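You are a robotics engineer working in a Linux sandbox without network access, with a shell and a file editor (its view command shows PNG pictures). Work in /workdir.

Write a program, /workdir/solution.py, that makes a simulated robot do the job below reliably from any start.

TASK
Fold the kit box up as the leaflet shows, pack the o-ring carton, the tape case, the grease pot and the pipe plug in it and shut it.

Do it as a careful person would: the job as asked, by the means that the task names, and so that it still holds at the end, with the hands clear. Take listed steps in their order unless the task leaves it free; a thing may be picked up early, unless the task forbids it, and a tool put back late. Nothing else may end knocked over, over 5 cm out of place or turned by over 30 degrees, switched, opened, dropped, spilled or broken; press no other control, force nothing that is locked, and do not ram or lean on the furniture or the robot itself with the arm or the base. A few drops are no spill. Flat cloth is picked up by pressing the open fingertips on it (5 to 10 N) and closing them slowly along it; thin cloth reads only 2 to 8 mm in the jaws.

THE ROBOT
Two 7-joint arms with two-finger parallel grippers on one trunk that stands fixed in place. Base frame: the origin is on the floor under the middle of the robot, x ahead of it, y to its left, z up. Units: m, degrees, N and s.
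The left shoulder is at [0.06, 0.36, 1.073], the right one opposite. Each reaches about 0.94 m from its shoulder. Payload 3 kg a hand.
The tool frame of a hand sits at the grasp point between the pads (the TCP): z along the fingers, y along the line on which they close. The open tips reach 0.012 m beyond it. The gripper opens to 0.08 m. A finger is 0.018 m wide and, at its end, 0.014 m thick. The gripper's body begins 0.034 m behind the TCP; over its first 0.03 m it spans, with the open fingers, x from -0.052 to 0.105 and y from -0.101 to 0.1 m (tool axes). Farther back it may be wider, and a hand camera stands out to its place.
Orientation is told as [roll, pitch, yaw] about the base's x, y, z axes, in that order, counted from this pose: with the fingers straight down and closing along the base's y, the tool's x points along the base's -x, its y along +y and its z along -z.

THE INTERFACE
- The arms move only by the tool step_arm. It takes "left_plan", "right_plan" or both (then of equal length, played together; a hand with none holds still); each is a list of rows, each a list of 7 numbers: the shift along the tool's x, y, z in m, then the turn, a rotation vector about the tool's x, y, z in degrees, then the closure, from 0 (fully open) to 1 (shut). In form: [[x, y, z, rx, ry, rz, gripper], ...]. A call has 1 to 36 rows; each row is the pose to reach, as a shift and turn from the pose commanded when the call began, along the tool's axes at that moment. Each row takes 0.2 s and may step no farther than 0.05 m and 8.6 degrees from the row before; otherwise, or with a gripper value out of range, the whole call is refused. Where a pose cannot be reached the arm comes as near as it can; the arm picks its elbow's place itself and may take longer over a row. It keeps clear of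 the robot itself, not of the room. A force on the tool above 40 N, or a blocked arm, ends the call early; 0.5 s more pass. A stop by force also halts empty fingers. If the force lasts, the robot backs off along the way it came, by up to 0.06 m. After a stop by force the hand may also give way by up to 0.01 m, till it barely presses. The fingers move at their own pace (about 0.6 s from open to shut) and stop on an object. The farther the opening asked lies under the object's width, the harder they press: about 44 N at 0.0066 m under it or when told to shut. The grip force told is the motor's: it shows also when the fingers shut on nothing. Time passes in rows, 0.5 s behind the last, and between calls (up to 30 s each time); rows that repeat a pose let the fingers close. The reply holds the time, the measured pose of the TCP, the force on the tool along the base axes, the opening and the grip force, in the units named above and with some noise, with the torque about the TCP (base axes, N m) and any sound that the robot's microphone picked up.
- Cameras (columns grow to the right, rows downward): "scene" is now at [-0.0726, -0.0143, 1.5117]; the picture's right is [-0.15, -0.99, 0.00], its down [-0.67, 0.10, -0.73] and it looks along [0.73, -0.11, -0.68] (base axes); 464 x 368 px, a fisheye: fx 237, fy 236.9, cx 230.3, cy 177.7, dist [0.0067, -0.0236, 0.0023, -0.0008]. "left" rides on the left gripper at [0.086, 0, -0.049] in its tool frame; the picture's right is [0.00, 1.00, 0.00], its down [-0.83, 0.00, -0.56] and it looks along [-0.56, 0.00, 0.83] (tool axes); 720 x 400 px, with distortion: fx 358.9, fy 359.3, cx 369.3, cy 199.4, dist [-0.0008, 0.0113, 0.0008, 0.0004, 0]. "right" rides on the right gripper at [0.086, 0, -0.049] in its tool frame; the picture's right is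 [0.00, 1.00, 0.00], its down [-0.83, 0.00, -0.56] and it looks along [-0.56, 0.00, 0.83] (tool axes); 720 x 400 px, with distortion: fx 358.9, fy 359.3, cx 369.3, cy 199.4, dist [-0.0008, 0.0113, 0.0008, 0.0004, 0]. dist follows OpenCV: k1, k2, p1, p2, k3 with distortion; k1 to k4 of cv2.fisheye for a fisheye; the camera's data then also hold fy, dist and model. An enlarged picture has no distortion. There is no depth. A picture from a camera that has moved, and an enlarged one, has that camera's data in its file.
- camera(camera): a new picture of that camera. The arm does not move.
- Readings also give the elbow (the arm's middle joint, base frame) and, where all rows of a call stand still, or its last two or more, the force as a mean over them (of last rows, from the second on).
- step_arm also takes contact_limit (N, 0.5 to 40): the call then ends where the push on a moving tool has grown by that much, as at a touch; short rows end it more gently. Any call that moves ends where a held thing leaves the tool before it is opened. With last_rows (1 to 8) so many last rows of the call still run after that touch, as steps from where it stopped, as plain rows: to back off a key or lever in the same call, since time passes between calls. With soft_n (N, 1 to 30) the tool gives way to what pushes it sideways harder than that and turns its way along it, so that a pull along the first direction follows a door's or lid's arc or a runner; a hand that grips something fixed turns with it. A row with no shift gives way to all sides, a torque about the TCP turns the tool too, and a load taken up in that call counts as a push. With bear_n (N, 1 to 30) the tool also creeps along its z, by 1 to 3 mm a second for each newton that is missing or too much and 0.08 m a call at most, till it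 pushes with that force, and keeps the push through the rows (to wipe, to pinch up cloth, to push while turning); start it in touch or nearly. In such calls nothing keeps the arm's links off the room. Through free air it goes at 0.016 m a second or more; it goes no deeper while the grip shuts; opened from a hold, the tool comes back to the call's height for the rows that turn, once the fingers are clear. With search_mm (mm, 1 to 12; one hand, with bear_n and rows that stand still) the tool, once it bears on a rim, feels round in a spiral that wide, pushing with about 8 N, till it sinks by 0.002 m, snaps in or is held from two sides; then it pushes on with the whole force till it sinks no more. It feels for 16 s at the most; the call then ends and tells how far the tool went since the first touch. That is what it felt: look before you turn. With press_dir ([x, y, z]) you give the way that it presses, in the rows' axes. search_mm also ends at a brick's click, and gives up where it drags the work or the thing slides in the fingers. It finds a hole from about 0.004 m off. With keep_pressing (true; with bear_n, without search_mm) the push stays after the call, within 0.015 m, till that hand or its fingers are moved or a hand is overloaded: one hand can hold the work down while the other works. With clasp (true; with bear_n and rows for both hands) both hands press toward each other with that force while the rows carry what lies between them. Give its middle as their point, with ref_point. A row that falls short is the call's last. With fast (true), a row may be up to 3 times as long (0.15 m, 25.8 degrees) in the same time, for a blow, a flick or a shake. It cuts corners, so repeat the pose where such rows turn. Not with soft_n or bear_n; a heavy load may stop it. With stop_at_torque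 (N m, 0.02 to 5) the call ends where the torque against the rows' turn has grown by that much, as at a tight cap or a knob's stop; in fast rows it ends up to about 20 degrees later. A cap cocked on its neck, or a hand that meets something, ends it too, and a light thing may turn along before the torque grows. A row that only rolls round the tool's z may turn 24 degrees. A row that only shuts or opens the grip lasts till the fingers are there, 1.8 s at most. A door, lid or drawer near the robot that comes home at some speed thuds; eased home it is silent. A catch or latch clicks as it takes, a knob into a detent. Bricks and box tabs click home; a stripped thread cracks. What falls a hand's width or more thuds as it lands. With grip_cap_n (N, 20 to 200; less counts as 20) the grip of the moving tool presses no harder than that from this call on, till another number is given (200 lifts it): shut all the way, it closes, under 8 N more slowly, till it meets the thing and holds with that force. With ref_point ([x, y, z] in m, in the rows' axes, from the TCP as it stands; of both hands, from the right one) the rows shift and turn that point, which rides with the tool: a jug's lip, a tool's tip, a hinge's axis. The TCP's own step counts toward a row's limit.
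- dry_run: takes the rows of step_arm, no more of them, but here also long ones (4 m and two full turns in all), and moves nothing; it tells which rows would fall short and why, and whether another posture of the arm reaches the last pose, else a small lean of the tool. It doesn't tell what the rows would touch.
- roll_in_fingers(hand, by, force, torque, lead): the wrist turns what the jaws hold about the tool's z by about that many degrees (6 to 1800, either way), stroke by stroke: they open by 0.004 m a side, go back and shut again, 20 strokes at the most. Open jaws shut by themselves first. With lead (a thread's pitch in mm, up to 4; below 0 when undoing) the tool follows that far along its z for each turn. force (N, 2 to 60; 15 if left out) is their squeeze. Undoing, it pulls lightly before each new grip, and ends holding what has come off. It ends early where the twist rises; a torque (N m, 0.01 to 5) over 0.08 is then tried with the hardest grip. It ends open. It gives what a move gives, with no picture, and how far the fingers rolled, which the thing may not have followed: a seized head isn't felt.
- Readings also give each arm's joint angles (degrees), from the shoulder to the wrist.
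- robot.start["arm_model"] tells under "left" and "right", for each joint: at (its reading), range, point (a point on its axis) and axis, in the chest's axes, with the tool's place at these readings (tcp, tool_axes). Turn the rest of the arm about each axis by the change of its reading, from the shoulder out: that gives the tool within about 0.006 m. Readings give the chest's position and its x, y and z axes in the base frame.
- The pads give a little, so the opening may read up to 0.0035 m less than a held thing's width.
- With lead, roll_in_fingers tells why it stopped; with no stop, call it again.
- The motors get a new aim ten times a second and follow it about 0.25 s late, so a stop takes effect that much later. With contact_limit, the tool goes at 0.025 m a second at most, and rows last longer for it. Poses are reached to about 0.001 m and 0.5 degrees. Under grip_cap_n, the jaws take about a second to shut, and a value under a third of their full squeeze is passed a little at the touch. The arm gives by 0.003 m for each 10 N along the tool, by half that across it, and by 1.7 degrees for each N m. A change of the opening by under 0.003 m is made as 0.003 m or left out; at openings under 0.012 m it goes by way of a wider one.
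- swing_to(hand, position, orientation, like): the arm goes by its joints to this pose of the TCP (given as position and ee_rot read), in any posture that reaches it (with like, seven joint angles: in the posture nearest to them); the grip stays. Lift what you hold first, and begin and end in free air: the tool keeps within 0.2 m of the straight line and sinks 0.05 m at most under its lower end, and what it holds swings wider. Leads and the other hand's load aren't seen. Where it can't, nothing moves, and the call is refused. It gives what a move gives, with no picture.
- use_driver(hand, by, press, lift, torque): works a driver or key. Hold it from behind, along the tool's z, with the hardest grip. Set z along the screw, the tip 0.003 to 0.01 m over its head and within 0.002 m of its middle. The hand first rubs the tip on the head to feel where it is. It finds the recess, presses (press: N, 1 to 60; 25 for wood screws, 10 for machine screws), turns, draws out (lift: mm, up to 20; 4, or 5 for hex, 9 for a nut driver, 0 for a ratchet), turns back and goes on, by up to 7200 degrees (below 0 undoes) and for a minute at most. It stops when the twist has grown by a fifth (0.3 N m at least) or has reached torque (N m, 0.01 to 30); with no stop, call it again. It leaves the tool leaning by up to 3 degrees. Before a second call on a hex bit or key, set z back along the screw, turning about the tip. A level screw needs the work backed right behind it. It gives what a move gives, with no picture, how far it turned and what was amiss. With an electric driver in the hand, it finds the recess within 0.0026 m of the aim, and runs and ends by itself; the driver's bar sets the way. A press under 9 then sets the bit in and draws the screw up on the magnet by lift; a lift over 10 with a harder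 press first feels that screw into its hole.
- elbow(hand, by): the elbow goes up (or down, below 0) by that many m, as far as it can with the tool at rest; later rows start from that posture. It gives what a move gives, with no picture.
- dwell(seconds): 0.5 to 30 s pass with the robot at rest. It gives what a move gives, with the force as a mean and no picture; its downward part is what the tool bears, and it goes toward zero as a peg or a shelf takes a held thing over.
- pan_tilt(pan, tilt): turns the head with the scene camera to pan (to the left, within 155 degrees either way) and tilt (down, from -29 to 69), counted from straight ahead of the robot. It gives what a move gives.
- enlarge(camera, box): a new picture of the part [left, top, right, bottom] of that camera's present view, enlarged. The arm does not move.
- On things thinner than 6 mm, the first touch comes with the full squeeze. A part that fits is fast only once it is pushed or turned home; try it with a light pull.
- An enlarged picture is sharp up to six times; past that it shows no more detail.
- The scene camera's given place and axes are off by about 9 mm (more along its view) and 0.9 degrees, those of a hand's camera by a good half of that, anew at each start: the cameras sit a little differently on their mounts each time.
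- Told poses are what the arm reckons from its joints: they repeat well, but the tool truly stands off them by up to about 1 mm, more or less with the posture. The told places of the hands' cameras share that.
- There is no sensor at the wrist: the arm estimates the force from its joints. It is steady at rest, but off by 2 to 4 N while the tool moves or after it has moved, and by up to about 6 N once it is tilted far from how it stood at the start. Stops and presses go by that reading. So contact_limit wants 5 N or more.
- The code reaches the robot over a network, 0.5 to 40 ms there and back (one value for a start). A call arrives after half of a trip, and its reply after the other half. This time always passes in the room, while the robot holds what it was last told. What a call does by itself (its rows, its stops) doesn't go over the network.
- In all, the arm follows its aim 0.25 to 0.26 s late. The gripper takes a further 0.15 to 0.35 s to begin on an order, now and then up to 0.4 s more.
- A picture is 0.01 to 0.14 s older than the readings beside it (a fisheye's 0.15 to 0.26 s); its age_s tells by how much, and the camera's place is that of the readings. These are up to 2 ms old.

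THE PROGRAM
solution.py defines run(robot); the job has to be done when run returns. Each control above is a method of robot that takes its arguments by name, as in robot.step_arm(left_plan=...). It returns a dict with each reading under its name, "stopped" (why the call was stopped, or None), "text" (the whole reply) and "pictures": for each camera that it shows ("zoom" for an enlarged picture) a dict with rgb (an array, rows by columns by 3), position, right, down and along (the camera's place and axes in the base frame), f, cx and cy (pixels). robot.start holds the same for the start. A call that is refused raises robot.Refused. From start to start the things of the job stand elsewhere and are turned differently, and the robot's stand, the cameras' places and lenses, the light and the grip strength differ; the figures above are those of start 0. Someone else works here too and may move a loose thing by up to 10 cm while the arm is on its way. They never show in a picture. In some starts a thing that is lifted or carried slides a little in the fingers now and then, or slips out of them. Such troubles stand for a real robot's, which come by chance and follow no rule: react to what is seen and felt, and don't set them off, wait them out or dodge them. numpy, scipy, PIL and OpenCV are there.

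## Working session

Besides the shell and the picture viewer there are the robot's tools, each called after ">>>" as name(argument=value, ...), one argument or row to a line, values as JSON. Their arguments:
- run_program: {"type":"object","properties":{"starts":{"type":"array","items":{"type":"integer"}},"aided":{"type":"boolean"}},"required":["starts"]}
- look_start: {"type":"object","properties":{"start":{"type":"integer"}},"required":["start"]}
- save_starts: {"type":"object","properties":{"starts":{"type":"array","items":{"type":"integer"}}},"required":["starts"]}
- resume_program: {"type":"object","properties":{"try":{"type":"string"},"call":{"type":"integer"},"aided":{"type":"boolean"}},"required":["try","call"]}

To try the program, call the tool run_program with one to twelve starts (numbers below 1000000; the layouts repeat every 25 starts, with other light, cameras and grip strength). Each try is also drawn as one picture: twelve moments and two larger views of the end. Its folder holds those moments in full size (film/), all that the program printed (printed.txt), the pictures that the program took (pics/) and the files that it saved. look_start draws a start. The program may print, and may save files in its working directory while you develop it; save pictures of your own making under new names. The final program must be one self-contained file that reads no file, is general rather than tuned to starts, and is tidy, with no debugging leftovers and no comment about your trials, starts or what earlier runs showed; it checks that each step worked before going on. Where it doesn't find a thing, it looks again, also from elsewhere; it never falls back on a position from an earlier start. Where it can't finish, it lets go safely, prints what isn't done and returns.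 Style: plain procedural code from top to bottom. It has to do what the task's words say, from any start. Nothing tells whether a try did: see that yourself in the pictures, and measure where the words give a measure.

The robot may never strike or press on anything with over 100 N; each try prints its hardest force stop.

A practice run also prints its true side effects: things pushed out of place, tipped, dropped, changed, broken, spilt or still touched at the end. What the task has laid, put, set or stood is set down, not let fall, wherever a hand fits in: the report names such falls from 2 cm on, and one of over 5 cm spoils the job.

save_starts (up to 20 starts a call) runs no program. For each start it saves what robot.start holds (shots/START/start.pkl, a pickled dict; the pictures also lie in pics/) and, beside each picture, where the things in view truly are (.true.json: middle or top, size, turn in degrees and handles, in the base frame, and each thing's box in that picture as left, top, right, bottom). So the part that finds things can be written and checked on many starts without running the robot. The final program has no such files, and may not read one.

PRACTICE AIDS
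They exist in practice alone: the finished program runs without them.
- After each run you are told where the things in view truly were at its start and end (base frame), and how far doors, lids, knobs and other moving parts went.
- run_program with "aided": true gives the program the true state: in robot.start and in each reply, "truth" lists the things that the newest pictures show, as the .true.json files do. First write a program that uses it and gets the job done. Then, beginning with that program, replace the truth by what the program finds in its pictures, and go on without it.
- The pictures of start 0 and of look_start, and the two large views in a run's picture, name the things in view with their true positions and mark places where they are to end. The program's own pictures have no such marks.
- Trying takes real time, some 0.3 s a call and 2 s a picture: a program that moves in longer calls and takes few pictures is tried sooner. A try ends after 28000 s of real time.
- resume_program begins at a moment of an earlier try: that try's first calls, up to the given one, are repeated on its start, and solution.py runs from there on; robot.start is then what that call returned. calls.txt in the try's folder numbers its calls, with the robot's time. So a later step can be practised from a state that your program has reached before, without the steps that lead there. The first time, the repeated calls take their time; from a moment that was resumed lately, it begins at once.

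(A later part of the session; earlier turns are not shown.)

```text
truly, at the start (base frame, m): kit box middle [0.605, -0.089, 0.761], turned 50.0 degrees; o-ring carton middle [0.85, -0.279, 0.775], turned -43.0 degrees; kit box inside top [0.604, -0.087, 0.763], turned 50.0 degrees; tape case middle [0.917, -0.344, 0.774], turned -43.0 degrees; grease pot middle [0.793, -0.341, 0.775], turned -43.0 degrees; pipe plug middle [0.861, -0.404, 0.775], turned -28.0 degrees; kit box lid middle [0.454, 0.037, 0.761], turned to -0.0 degrees (shut 90.0, open 0.0); kit box right lid wing middle [0.516, 0.116, 0.761], turned to 0.0 degrees (shut 90.0, open 0.0); kit box lid flap middle [0.384, 0.095, 0.761], turned to 0.0 degrees (shut 90.0, open 0.0); kit box back wall middle [0.528, -0.024, 0.761], turned to 0.0 degrees (shut 90.0, open 0.0); kit box right back ear middle [0.599, 0.06, 0.761], turned to -0.0 degrees (shut 90.0, open 0.0); kit box left lid wing middle [0.388, -0.038, 0.761], turned to 0.0 degrees (shut 90.0, open 0.0); kit box left back ear middle [0.458, -0.109, 0.761], turned to -0.0 degrees (shut 90.0, open 0.0); kit box right side middle [0.676, -0.003, 0.761], turned to -0.0 degrees (shut 90.0, open 0.0); clear check valve middle [0.724, 0.158, 0.791], turned 21.0 degrees; inlet union nut middle [0.702, 0.215, 0.791], turned -159.0 degrees
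truly, at the end (base frame, m): kit box left lid wing middle [0.559, -0.191, 0.795], turned to 96.4 degrees (shut 90.0, open 0.0); kit box wall top middle [0.67, -0.189, 0.81], turned to 90.0 degrees (shut 90.0, open 0.0); kit box left side middle [0.557, -0.198, 0.786], turned to 90.2 degrees (shut 90.0, open 0.0); kit box lid middle [0.612, -0.132, 0.813], turned to 90.1 degrees (shut 90.0, open 0.0); kit box lid flap middle [0.664, -0.183, 0.797], turned to 89.0 degrees (shut 90.0, open 0.0); kit box left back ear middle [0.523, -0.127, 0.785], turned to 89.4 degrees (shut 90.0, open 0.0); kit box front wall middle [0.672, -0.191, 0.786], turned to 89.4 degrees (shut 90.0, open 0.0); kit box inner wall middle [0.667, -0.186, 0.786], turned to 89.2 degrees (shut 90.0, open 0.0); kit box back wall middle [0.562, -0.082, 0.786], turned to 87.2 degrees (shut 90.0, open 0.0); kit box right lid wing middle [0.672, -0.077, 0.795], turned to 94.0 degrees (shut 90.0, open 0.0); kit box right side middle [0.678, -0.075, 0.786], turned to 89.5 degrees (shut 90.0, open 0.0); outlet tailpiece middle [0.753, 0.084, 0.791], turned -159.0 degrees; outlet union nut middle [0.746, 0.101, 0.791], turned 21.0 degrees; clear check valve middle [0.724, 0.158, 0.791], turned 21.0 degrees
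truly, parts that move: kit box lid turns from 90 (shut) to 0 (open) degrees: -0 at the start, -0 to 92.1 on the way, 90.1 at the end; kit box right lid wing turns from 90 (shut) to 0 (open) degrees: 0 at the start, 0 to 164.3 on the way, 94 at the end; kit box lid flap turns from 90 (shut) to 0 (open) degrees: 0 at the start, 0 to 95.6 on the way, 89 at the end; kit box back wall turns from 90 (shut) to 0 (open) degrees: 0 at the start, -0.9 to 90.5 on the way, 87.2 at the end; kit box right back ear turns from 90 (shut) to 0 (open) degrees: -0 at the start, -28.4 to 85.3 on the way, 85.2 at the end; kit box left lid wing turns from 90 (shut) to 0 (open) degrees: 0 at the start, 0 to 165.9 on the way, 96.4 at the end; kit box left back ear turns from 90 (shut) to 0 (open) degrees: -0 at the start, -32.6 to 90.1 on the way, 89.4 at the end; kit box right side turns from 90 (shut) to 0 (open) degrees: -0 at the start, -0 to 143.5 on the way, 89.5 at the end
Stopped, since a move ended early. Not done: shut the lid.

start 407: the program ran to its end; ended at 392 s after 170 calls; force stops 0; side effects: none; picture: runs/067_start407/film.png
truly, at the start (base frame, m): kit box middle [0.549, -0.148, 0.761], turned 50.0 degrees; o-ring carton middle [0.792, -0.369, 0.775], turned -47.0 degrees; kit box inside top [0.548, -0.147, 0.763], turned 50.0 degrees; tape case middle [0.854, -0.438, 0.774], turned -47.0 degrees; grease pot middle [0.731, -0.426, 0.775], turned -47.0 degrees; pipe plug middle [0.794, -0.494, 0.775], turned -32.0 degrees; kit box lid middle [0.398, -0.023, 0.761], turned to -0.0 degrees (shut 90.0, open 0.0); kit box back wall middle [0.472, -0.084, 0.761], turned to 0.0 degrees (shut 90.0, open 0.0); kit box left lid wing middle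 [0.332, -0.098, 0.761], turned to 0.0 degrees (shut 90.0, open 0.0); kit box right lid wing middle [0.46, 0.056, 0.761], turned to 0.0 degrees (shut 90.0, open 0.0); kit box lid flap middle [0.328, 0.035, 0.761], turned to 0.0 degrees (shut 90.0, open 0.0); kit box left back ear middle [0.402, -0.169, 0.761], turned to -0.0 degrees (shut 90.0, open 0.0); kit box right back ear middle [0.543, 0.001, 0.761], turned to -0.0 degrees (shut 90.0, open 0.0); kit box left side middle [0.479, -0.233, 0.761], turned to -0.0 degrees (shut 90.0, open 0.0); kit box right side middle [0.62, -0.063, 0.761], turned to -0.0 degrees (shut 90.0, open 0.0); clear check valve middle [0.653, 0.087, 0.791], turned 21.0 degrees
truly, at the end (base frame, m): kit box middle [0.549, -0.209, 0.761], turned 45.0 degrees; kit box wall top middle [0.601, -0.261, 0.81], turned to 89.4 degrees (shut 90.0, open 0.0); kit box front wall middle [0.603, -0.264, 0.786], turned to 89.4 degrees (shut 90.0, open 0.0); kit box lid flap middle [0.595, -0.255, 0.789], turned to 86.7 degrees (shut 90.0, open 0.0); kit box lid middle [0.544, -0.204, 0.809], turned to 92.9 degrees (shut 90.0, open 0.0); kit box back wall middle [0.493, -0.155, 0.786], turned to 87.4 degrees (shut 90.0, open 0.0); kit box left lid wing middle [0.489, -0.263, 0.791], turned to 96.4 degrees (shut 90.0, open 0.0); kit box right lid wing middle [0.602, -0.149, 0.791], turned to 93.9 degrees (shut 90.0, open 0.0); kit box left side middle [0.488, -0.271, 0.786], turned to 90.0 degrees (shut 90.0, open 0.0); kit box right side middle [0.61, -0.148, 0.786], turned to 89.6 degrees (shut 90.0, open 0.0); green goods tray middle [0.792, -0.431, 0.766], turned -47.0 degrees; outlet tailpiece middle [0.682, 0.013, 0.791], turned -159.0 degrees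; outlet union nut middle [0.675, 0.03, 0.791], turned 21.0 degrees; clear check valve middle [0.653, 0.087, 0.791], turned 21.0 degrees; inlet union nut middle [0.631, 0.144, 0.791], turned -159.0 degrees; inlet tailpiece middle [0.625, 0.161, 0.791], turned 21.0 degrees
truly, parts that move: kit box lid turns from 90 (shut) to 0 (open) degrees: -0 at the start, -0 to 92.9 on the way, 92.9 at the end; kit box back wall turns from 90 (shut) to 0 (open) degrees: 0 at the start, -0.4 to 90.5 on the way, 87.4 at the end; kit box left lid wing turns from 90 (shut) to 0 (open) degrees: 0 at the start, 0 to 164.5 on the way, 96.4 at the end; kit box right lid wing turns from 90 (shut) to 0 (open) degrees: 0 at the start, 0 to 164.5 on the way, 93.9 at the end; kit box lid flap turns from 90 (shut) to 0 (open) degrees: 0 at the start, 0 to 97.2 on the way, 86.7 at the end; kit box left back ear turns from 90 (shut) to 0 (open) degrees: -0 at the start, -36.4 to 90.1 on the way, 89.4 at the end; kit box right back ear turns from 90 (shut) to 0 (open) degrees: -0 at the start, -28.9 to 89.4 on the way, 89.4 at the end; kit box left side turns from 90 (shut) to 0 (open) degrees: -0 at the start, -0 to 150.1 on the way, 90 at the end
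The box is folded, packed and shut.

start 408: the program ran to its end; ended at 406 s after 170 calls; force stops 0; side effects: none; picture: runs/067_start408/film.png
truly, at the start (base frame, m): kit box middle [0.641, 0.016, 0.761], turned 26.0 degrees; o-ring carton middle [0.853, -0.231, 0.775], turned -34.0 degrees; kit box inside top [0.64, 0.018, 0.763], turned 26.0 degrees; tape case middle [0.929, -0.285, 0.774], turned -34.0 degrees; grease pot middle [0.806, -0.301, 0.775], turned -34.0 degrees; pipe plug middle [0.883, -0.353, 0.775], turned -19.0 degrees; kit box back wall middle [0.597, 0.107, 0.761], turned to 0.0 degrees (shut 90.0, open 0.0); kit box lid middle [0.556, 0.193, 0.761], turned to -0.0 degrees (shut 90.0, open 0.0); kit box left back ear middle [0.498, 0.059, 0.761], turned to -0.0 degrees (shut 90.0, open 0.0); kit box left lid wing middle [0.464, 0.152, 0.761], turned to 0.0 degrees (shut 90.0, open 0.0); kit box right back ear middle [0.697, 0.155, 0.761], turned to -0.0 degrees (shut 90.0, open 0.0); kit box right lid wing middle [0.645, 0.24, 0.761], turned to 0.0 degrees (shut 90.0, open 0.0); outlet union nut middle [0.746, 0.172, 0.791], turned 21.0 degrees; kit box left side middle [0.542, -0.032, 0.761], turned to -0.0 degrees (shut 90.0, open 0.0); outlet tailpiece middle [0.753, 0.154, 0.791], turned -159.0 degrees; clear check valve middle [0.724, 0.229, 0.791], turned 21.0 degrees
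truly, at the end (base frame, m): kit box middle [0.619, -0.063, 0.761], turned 46.0 degrees; kit box wall top middle [0.671, -0.115, 0.81], turned to 88.9 degrees (shut 90.0, open 0.0); kit box front wall middle [0.674, -0.117, 0.786], turned to 89.4 degrees (shut 90.0, open 0.0); kit box lid flap middle [0.665, -0.109, 0.792], turned to 87.8 degrees (shut 90.0, open 0.0); kit box back wall middle [0.563, -0.009, 0.786], turned to 87.3 degrees (shut 90.0, open 0.0); kit box lid middle [0.614, -0.058, 0.811], turned to 91.7 degrees (shut 90.0, open 0.0); kit box left lid wing middle [0.56, -0.118, 0.793], turned to 95.9 degrees (shut 90.0, open 0.0); kit box right lid wing middle [0.673, -0.003, 0.793], turned to 94.0 degrees (shut 90.0, open 0.0); kit box left side middle [0.558, -0.125, 0.786], turned to 90.1 degrees (shut 90.0, open 0.0); kit box right side middle [0.679, -0.001, 0.786], turned to 89.5 degrees (shut 90.0, open 0.0); green goods tray middle [0.867, -0.291, 0.766], turned -34.0 degrees; blue parts tray middle [0.948, -0.077, 0.77], turned -43.0 degrees; outlet tailpiece middle [0.753, 0.154, 0.791], turned -159.0 degrees; outlet union nut middle [0.746, 0.172, 0.791], turned 21.0 degrees; clear check valve middle [0.724, 0.229, 0.791], turned 21.0 degrees; inlet union nut middle [0.702, 0.286, 0.791], turned -159.0 degrees
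truly, parts that move: kit box back wall turns from 90 (shut) to 0 (open) degrees: 0 at the start, -0.6 to 90.5 on the way, 87.3 at the end; kit box lid turns from 90 (shut) to 0 (open) degrees: -0 at the start, -0.1 to 92.1 on the way, 91.7 at the end; kit box left back ear turns from 90 (shut) to 0 (open) degrees: -0 at the start, -33.3 to 90.1 on the way, 89.4 at the end; kit box left lid wing turns from 90 (shut) to 0 (open) degrees: 0 at the start, 0 to 165.7 on the way, 95.9 at the end; kit box right back ear turns from 90 (shut) to 0 (open) degrees: -0 at the start, -28.2 to 89.4 on the way, 89.4 at the end; kit box right lid wing turns from 90 (shut) to 0 (open) degrees: 0 at the start, 0 to 164 on the way, 94 at the end; kit box left side turns from 90 (shut) to 0 (open) degrees: -0 at the start, -0 to 149.2 on the way, 90.1 at the end; kit box front wall turns from 90 (shut) to 0 (open) degrees: 0 at the start, 0 to 90.4 on the way, 89.4 at the end
The box is folded, packed and shut.

start 409: the program ran to its end; ended at 399 s after 166 calls; force stops 0; side effects: none; picture: runs/067_start409/film.png
truly, at the start (base frame, m): kit box middle [0.64, -0.038, 0.761], turned 38.0 degrees; o-ring carton middle [0.843, -0.212, 0.775], turned -42.0 degrees; kit box inside top [0.639, -0.037, 0.763], turned 38.0 degrees; tape case middle [0.912, -0.276, 0.774], turned -42.0 degrees; grease pot middle [0.788, -0.275, 0.775], turned -42.0 degrees; pipe plug middle [0.857, -0.337, 0.775], turned -27.0 degrees; kit box left lid wing middle [0.438, 0.057, 0.761], turned to 0.0 degrees (shut 90.0, open 0.0); kit box left front ear middle [0.617, -0.187, 0.761], turned to 0.0 degrees (shut 90.0, open 0.0); kit box lid middle [0.519, 0.116, 0.761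], turned to -0.0 degrees (shut 90.0, open 0.0); kit box left back ear middle [0.491, -0.027, 0.761], turned to -0.0 degrees (shut 90.0, open 0.0); kit box lid flap middle [0.463, 0.188, 0.761], turned to 0.0 degrees (shut 90.0, open 0.0); kit box left side middle [0.553, -0.106, 0.761], turned to -0.0 degrees (shut 90.0, open 0.0); kit box back wall middle [0.578, 0.041, 0.761], turned to 0.0 degrees (shut 90.0, open 0.0); kit box right lid wing middle [0.596, 0.181, 0.761], turned to 0.0 degrees (shut 90.0, open 0.0); kit box wall top middle [0.719, -0.139, 0.761], turned to 0.0 degrees (shut 90.0, open 0.0); kit box inner wall middle [0.736, -0.16, 0.761], turned to 0.0 degrees (shut 90.0, open 0.0)
truly, at the end (base frame, m): kit box middle [0.619, -0.063, 0.761], turned 46.0 degrees; kit box wall top middle [0.673, -0.114, 0.81], turned to 89.2 degrees (shut 90.0, open 0.0); kit box front wall middle [0.675, -0.116, 0.786], turned to 89.4 degrees (shut 90.0, open 0.0); kit box lid flap middle [0.667, -0.108, 0.789], turned to 86.8 degrees (shut 90.0, open 0.0); kit box lid middle [0.614, -0.058, 0.809], turned to 92.8 degrees (shut 90.0, open 0.0); kit box back wall middle [0.563, -0.01, 0.786], turned to 87.4 degrees (shut 90.0, open 0.0); kit box left lid wing middle [0.561, -0.118, 0.791], turned to 96.6 degrees (shut 90.0, open 0.0); kit box left side middle [0.56, -0.126, 0.786], turned to 90.0 degrees (shut 90.0, open 0.0); kit box right lid wing middle [0.672, -0.002, 0.791], turned to 95.3 degrees (shut 90.0, open 0.0); kit box right side middle [0.679, 0.0, 0.786], turned to 89.6 degrees (shut 90.0, open 0.0); green goods tray middle [0.849, -0.274, 0.766], turned -42.0 degrees; blue parts tray middle [0.948, -0.078, 0.77], turned -43.0 degrees; outlet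 tailpiece middle [0.753, 0.154, 0.791], turned -159.0 degrees; outlet union nut middle [0.746, 0.171, 0.791], turned 21.0 degrees; clear check valve middle [0.724, 0.228, 0.791], turned 21.0 degrees; inlet union nut middle [0.702, 0.286, 0.791], turned -159.0 degrees
truly, parts that move: kit box left lid wing turns from 90 (shut) to 0 (open) degrees: 0 at the start, 0 to 165.8 on the way, 96.6 at the end; kit box left front ear turns from 90 (shut) to 0 (open) degrees: 0 at the start, -32.4 to 91 on the way, 89.6 at the end; kit box lid turns from 90 (shut) to 0 (open) degrees: -0 at the start, -0.1 to 92.8 on the way, 92.8 at the end; kit box left back ear turns from 90 (shut) to 0 (open) degrees: -0 at the start, -32.4 to 90.1 on the way, 89.4 at the end; kit box lid flap turns from 90 (shut) to 0 (open) degrees: 0 at the start, 0 to 100.9 on the way, 86.8 at the end; kit box left side turns from 90 (shut) to 0 (open) degrees: -0 at the start, -0 to 149 on the way, 90 at the end; kit box back wall turns from 90 (shut) to 0 (open) degrees: 0 at the start, -0.2 to 90.5 on the way, 87.4 at the end; kit box right lid wing turns from 90 (shut) to 0 (open) degrees: 0 at the start, 0 to 165 on the way, 95.3 at the end
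The box is folded, packed and shut.

start 410: the program ran to its end; ended at 392 s after 162 calls; force stops 0; side effects: none; picture: runs/067_start410/film.png
truly, at the start (base frame, m): kit box middle [0.612, -0.036, 0.761], turned 46.0 degrees; o-ring carton middle [0.823, -0.21, 0.775], turned -42.0 degrees; kit box inside top [0.611, -0.034, 0.763], turned 46.0 degrees; tape case middle [0.891, -0.274, 0.774], turned -42.0 degrees; grease pot middle [0.767, -0.273, 0.775], turned -42.0 degrees; pipe plug middle [0.836, -0.335, 0.775], turned -27.0 degrees; outlet union nut middle [0.746, 0.171, 0.791], turned 21.0 degrees; outlet tailpiece middle [0.753, 0.154, 0.791], turned -159.0 degrees; clear check valve middle [0.724, 0.228, 0.791], turned 21.0 degrees; kit box right back ear middle [0.617, 0.113, 0.761], turned to -0.0 degrees (shut 90.0, open 0.0); kit box right lid wing middle [0.539, 0.175, 0.761], turned to 0.0 degrees (shut 90.0, open 0.0); inlet union nut middle [0.702, 0.286, 0.791], turned -159.0 degrees; kit box right side middle [0.689, 0.044, 0.761], turned to -0.0 degrees (shut 90.0, open 0.0); inlet tailpiece middle [0.696, 0.303, 0.791], turned 21.0 degrees; kit box back wall middle [0.54, 0.035, 0.761], turned to 0.0 degrees (shut 90.0, open 0.0); kit box lid middle [0.471, 0.101, 0.761], turned to -0.0 degrees (shut 90.0, open 0.0)
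truly, at the end (base frame, m): kit box middle [0.619, -0.063, 0.761], turned 45.0 degrees; kit box wall top middle [0.672, -0.115, 0.81], turned to 89.4 degrees (shut 90.0, open 0.0); kit box front wall middle [0.674, -0.118, 0.786], turned to 89.4 degrees (shut 90.0, open 0.0); kit box lid flap middle [0.666, -0.109, 0.791], turned to 87.4 degrees (shut 90.0, open 0.0); kit box back wall middle [0.564, -0.009, 0.786], turned to 87.3 degrees (shut 90.0, open 0.0); kit box lid middle [0.614, -0.058, 0.81], turned to 92.1 degrees (shut 90.0, open 0.0); kit box left lid wing middle [0.56, -0.118, 0.792], turned to 96.3 degrees (shut 90.0, open 0.0); kit box right lid wing middle [0.673, -0.003, 0.792], turned to 94.1 degrees (shut 90.0, open 0.0); kit box left side middle [0.558, -0.125, 0.786], turned to 90.1 degrees (shut 90.0, open 0.0); kit box right side middle [0.68, -0.002, 0.786], turned to 89.5 degrees (shut 90.0, open 0.0); green goods tray middle [0.828, -0.271, 0.766], turned -42.0 degrees; blue parts tray middle [0.948, -0.078, 0.77], turned -43.0 degrees; outlet tailpiece middle [0.753, 0.154, 0.791], turned -159.0 degrees; outlet union nut middle [0.746, 0.171, 0.791], turned 21.0 degrees; clear check valve middle [0.724, 0.228, 0.791], turned 21.0 degrees; inlet union nut middle [0.702, 0.286, 0.791], turned -159.0 degrees
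truly, parts that move: kit box right back ear turns from 90 (shut) to 0 (open) degrees: -0 at the start, -28.8 to 89.4 on the way, 89.4 at the end; kit box right lid wing turns from 90 (shut) to 0 (open) degrees: 0 at the start, 0 to 164.9 on the way, 94.1 at the end; kit box right side turns from 90 (shut) to 0 (open) degrees: -0 at the start, -0 to 143.5 on the way, 89.5 at the end; kit box back wall turns from 90 (shut) to 0 (open) degrees: 0 at the start, -0.4 to 90.5 on the way, 87.3 at the end; kit box lid turns from 90 (shut) to 0 (open) degrees: -0 at the start, -0.1 to 92.1 on the way, 92.1 at the end; kit box front wall turns from 90 (shut) to 0 (open) degrees: 0 at the start, 0 to 90.5 on the way, 89.4 at the end; kit box wall top turns from 90 (shut) to 0 (open) degrees: 0 at the start, 0 to 97.7 on the way, 89.4 at the end; kit box inner wall turns from 90 (shut) to 0 (open) degrees: 0 at the start, 0 to 108.6 on the way, 89.7 at the end
The box is folded, packed and shut.

start 411: the program ran to its end; ended at 396 s after 166 calls; force stops 0; side effects: none; picture: runs/067_start411/film.png
truly, at the start (base frame, m): kit box middle [0.638, 0.001, 0.761], turned 72.0 degrees; o-ring carton middle [0.907, -0.255, 0.775], turned -132.0 degrees; kit box inside top [0.637, 0.002, 0.763], turned 72.0 degrees; tape case middle [0.842, -0.322, 0.774], turned -132.0 degrees; grease pot middle [0.845, -0.198, 0.775], turned -132.0 degrees; pipe plug middle [0.782, -0.267, 0.775], turned -117.0 degrees; kit box right back ear middle [0.577, 0.137, 0.761], turned to -0.0 degrees (shut 90.0, open 0.0); kit box back wall middle [0.542, 0.032, 0.761], turned to 0.0 degrees (shut 90.0, open 0.0); kit box right lid wing middle [0.48, 0.158,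 0.761], turned to 0.0 degrees (shut 90.0, open 0.0); kit box right side middle [0.673, 0.106, 0.761], turned to -0.0 degrees (shut 90.0, open 0.0); kit box lid middle [0.452, 0.062, 0.761], turned to -0.0 degrees (shut 90.0, open 0.0); outlet union nut middle [0.746, 0.172, 0.791], turned 21.0 degrees; outlet tailpiece middle [0.753, 0.154, 0.791], turned -159.0 degrees; clear check valve middle [0.724, 0.229, 0.791], turned 21.0 degrees; inlet union nut middle [0.702, 0.286, 0.791], turned -159.0 degrees; kit box left back ear middle [0.509, -0.073, 0.761], turned to 0.0 degrees (shut 90.0, open 0.0)
truly, at the end (base frame, m): kit box middle [0.622, -0.065, 0.761], turned 46.0 degrees; kit box wall top middle [0.675, -0.117, 0.81], turned to 89.4 degrees (shut 90.0, open 0.0); kit box front wall middle [0.678, -0.119, 0.786], turned to 89.4 degrees (shut 90.0, open 0.0); kit box lid flap middle [0.669, -0.111, 0.79], turned to 87.2 degrees (shut 90.0, open 0.0); kit box lid middle [0.617, -0.061, 0.81], turned to 92.4 degrees (shut 90.0, open 0.0); kit box back wall middle [0.566, -0.012, 0.786], turned to 87.4 degrees (shut 90.0, open 0.0); kit box left lid wing middle [0.564, -0.12, 0.792], turned to 96.0 degrees (shut 90.0, open 0.0); kit box right lid wing middle [0.675, -0.005, 0.791], turned to 94.1 degrees (shut 90.0, open 0.0); kit box left side middle [0.562, -0.128, 0.786], turned to 90.1 degrees (shut 90.0, open 0.0); kit box right side middle [0.682, -0.003, 0.786], turned to 89.6 degrees (shut 90.0, open 0.0); green goods tray middle [0.845, -0.26, 0.766], turned -132.0 degrees; blue parts tray middle [0.948, -0.077, 0.77], turned -43.0 degrees; outlet tailpiece middle [0.753, 0.154, 0.791], turned -159.0 degrees; outlet union nut middle [0.746, 0.172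, 0.791], turned 21.0 degrees; clear check valve middle [0.724, 0.229, 0.791], turned 21.0 degrees; inlet union nut middle [0.702, 0.286, 0.791], turned -159.0 degrees
truly, parts that move: kit box right back ear turns from 90 (shut) to 0 (open) degrees: -0 at the start, -29 to 89.4 on the way, 89.4 at the end; kit box back wall turns from 90 (shut) to 0 (open) degrees: 0 at the start, -0.5 to 90.5 on the way, 87.4 at the end; kit box right lid wing turns from 90 (shut) to 0 (open) degrees: 0 at the start, 0 to 164 on the way, 94.1 at the end; kit box right side turns from 90 (shut) to 0 (open) degrees: -0 at the start, -0 to 143.8 on the way, 89.6 at the end; kit box lid turns from 90 (shut) to 0 (open) degrees: -0 at the start, -0.2 to 92.4 on the way, 92.4 at the end; kit box left back ear turns from 90 (shut) to 0 (open) degrees: 0 at the start, -32.3 to 90.1 on the way, 89.4 at the end; kit box front wall turns from 90 (shut) to 0 (open) degrees: 0 at the start, 0 to 90.4 on the way, 89.4 at the end; kit box wall top turns from 90 (shut) to 0 (open) degrees: 0 at the start, 0 to 97.6 on the way, 89.4 at the end
The box is folded, packed and shut.
```

```bash
cd /workdir; ls; ls runs/067_start406; cat runs/067_start406/printed.txt; tail -40 runs/067_start406/calls.txt
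```

```text
__pycache__
canon.py
clash.py
core.py
dbg.py
dev.py
dev2.py
e1.py
e2.py
fake.py
fake2.py
fold.py
geo.py
keep
kin.py
last.sh
lay.py
lg.sh
lib0.py
logs.sh
maps.py
mk.sh
mk2.sh
mk3.sh
mk4.sh
off.py
off2.py
pics
plan.py
runs
see.py
sheet.py
shots
solution.py
src
start0
steps.py
t.py
t1.py
t10.py
t11.py
t2.py
t5.py
t6.py
t7.py
t8.py
t9.py
v
vt.py
x1.py
x2.py
x2b.py
x3.py
x4.py
x5.py
calls.txt
film
film.png
pics
printed.txt
solution.py
Stopped, since a move ended early. Not done: shut the lid.
130 320.0 s camera
131 321.5 s step_arm
132 323.0 s step_arm
133 326.8 s step_arm
134 329.4 s step_arm
135 329.4 s camera
136 329.5 s camera
137 332.6 s step_arm
138 334.1 s step_arm
139 337.1 s step_arm
140 338.3 s step_arm
141 338.3 s camera
142 341.2 s step_arm
143 341.2 s camera
144 342.8 s step_arm
145 345.3 s step_arm
146 349.0 s step_arm
147 351.7 s step_arm
148 351.7 s camera
149 351.8 s camera
150 354.4 s step_arm
151 355.9 s step_arm
152 359.1 s step_arm
153 360.5 s step_arm
154 360.5 s camera
155 361.5 s step_arm
156 361.5 s camera
157 368.7 s step_arm
158 375.2 s step_arm
159 382.1 s step_arm
160 384.2 s step_arm
161 385.9 s step_arm
162 387.5 s step_arm
163 389.2 s step_arm
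164 390.1 s step_arm
165 391.9 s step_arm
166 392.8 s step_arm
167 394.5 s step_arm
168 395.2 s step_arm
169 396.9 s step_arm
```

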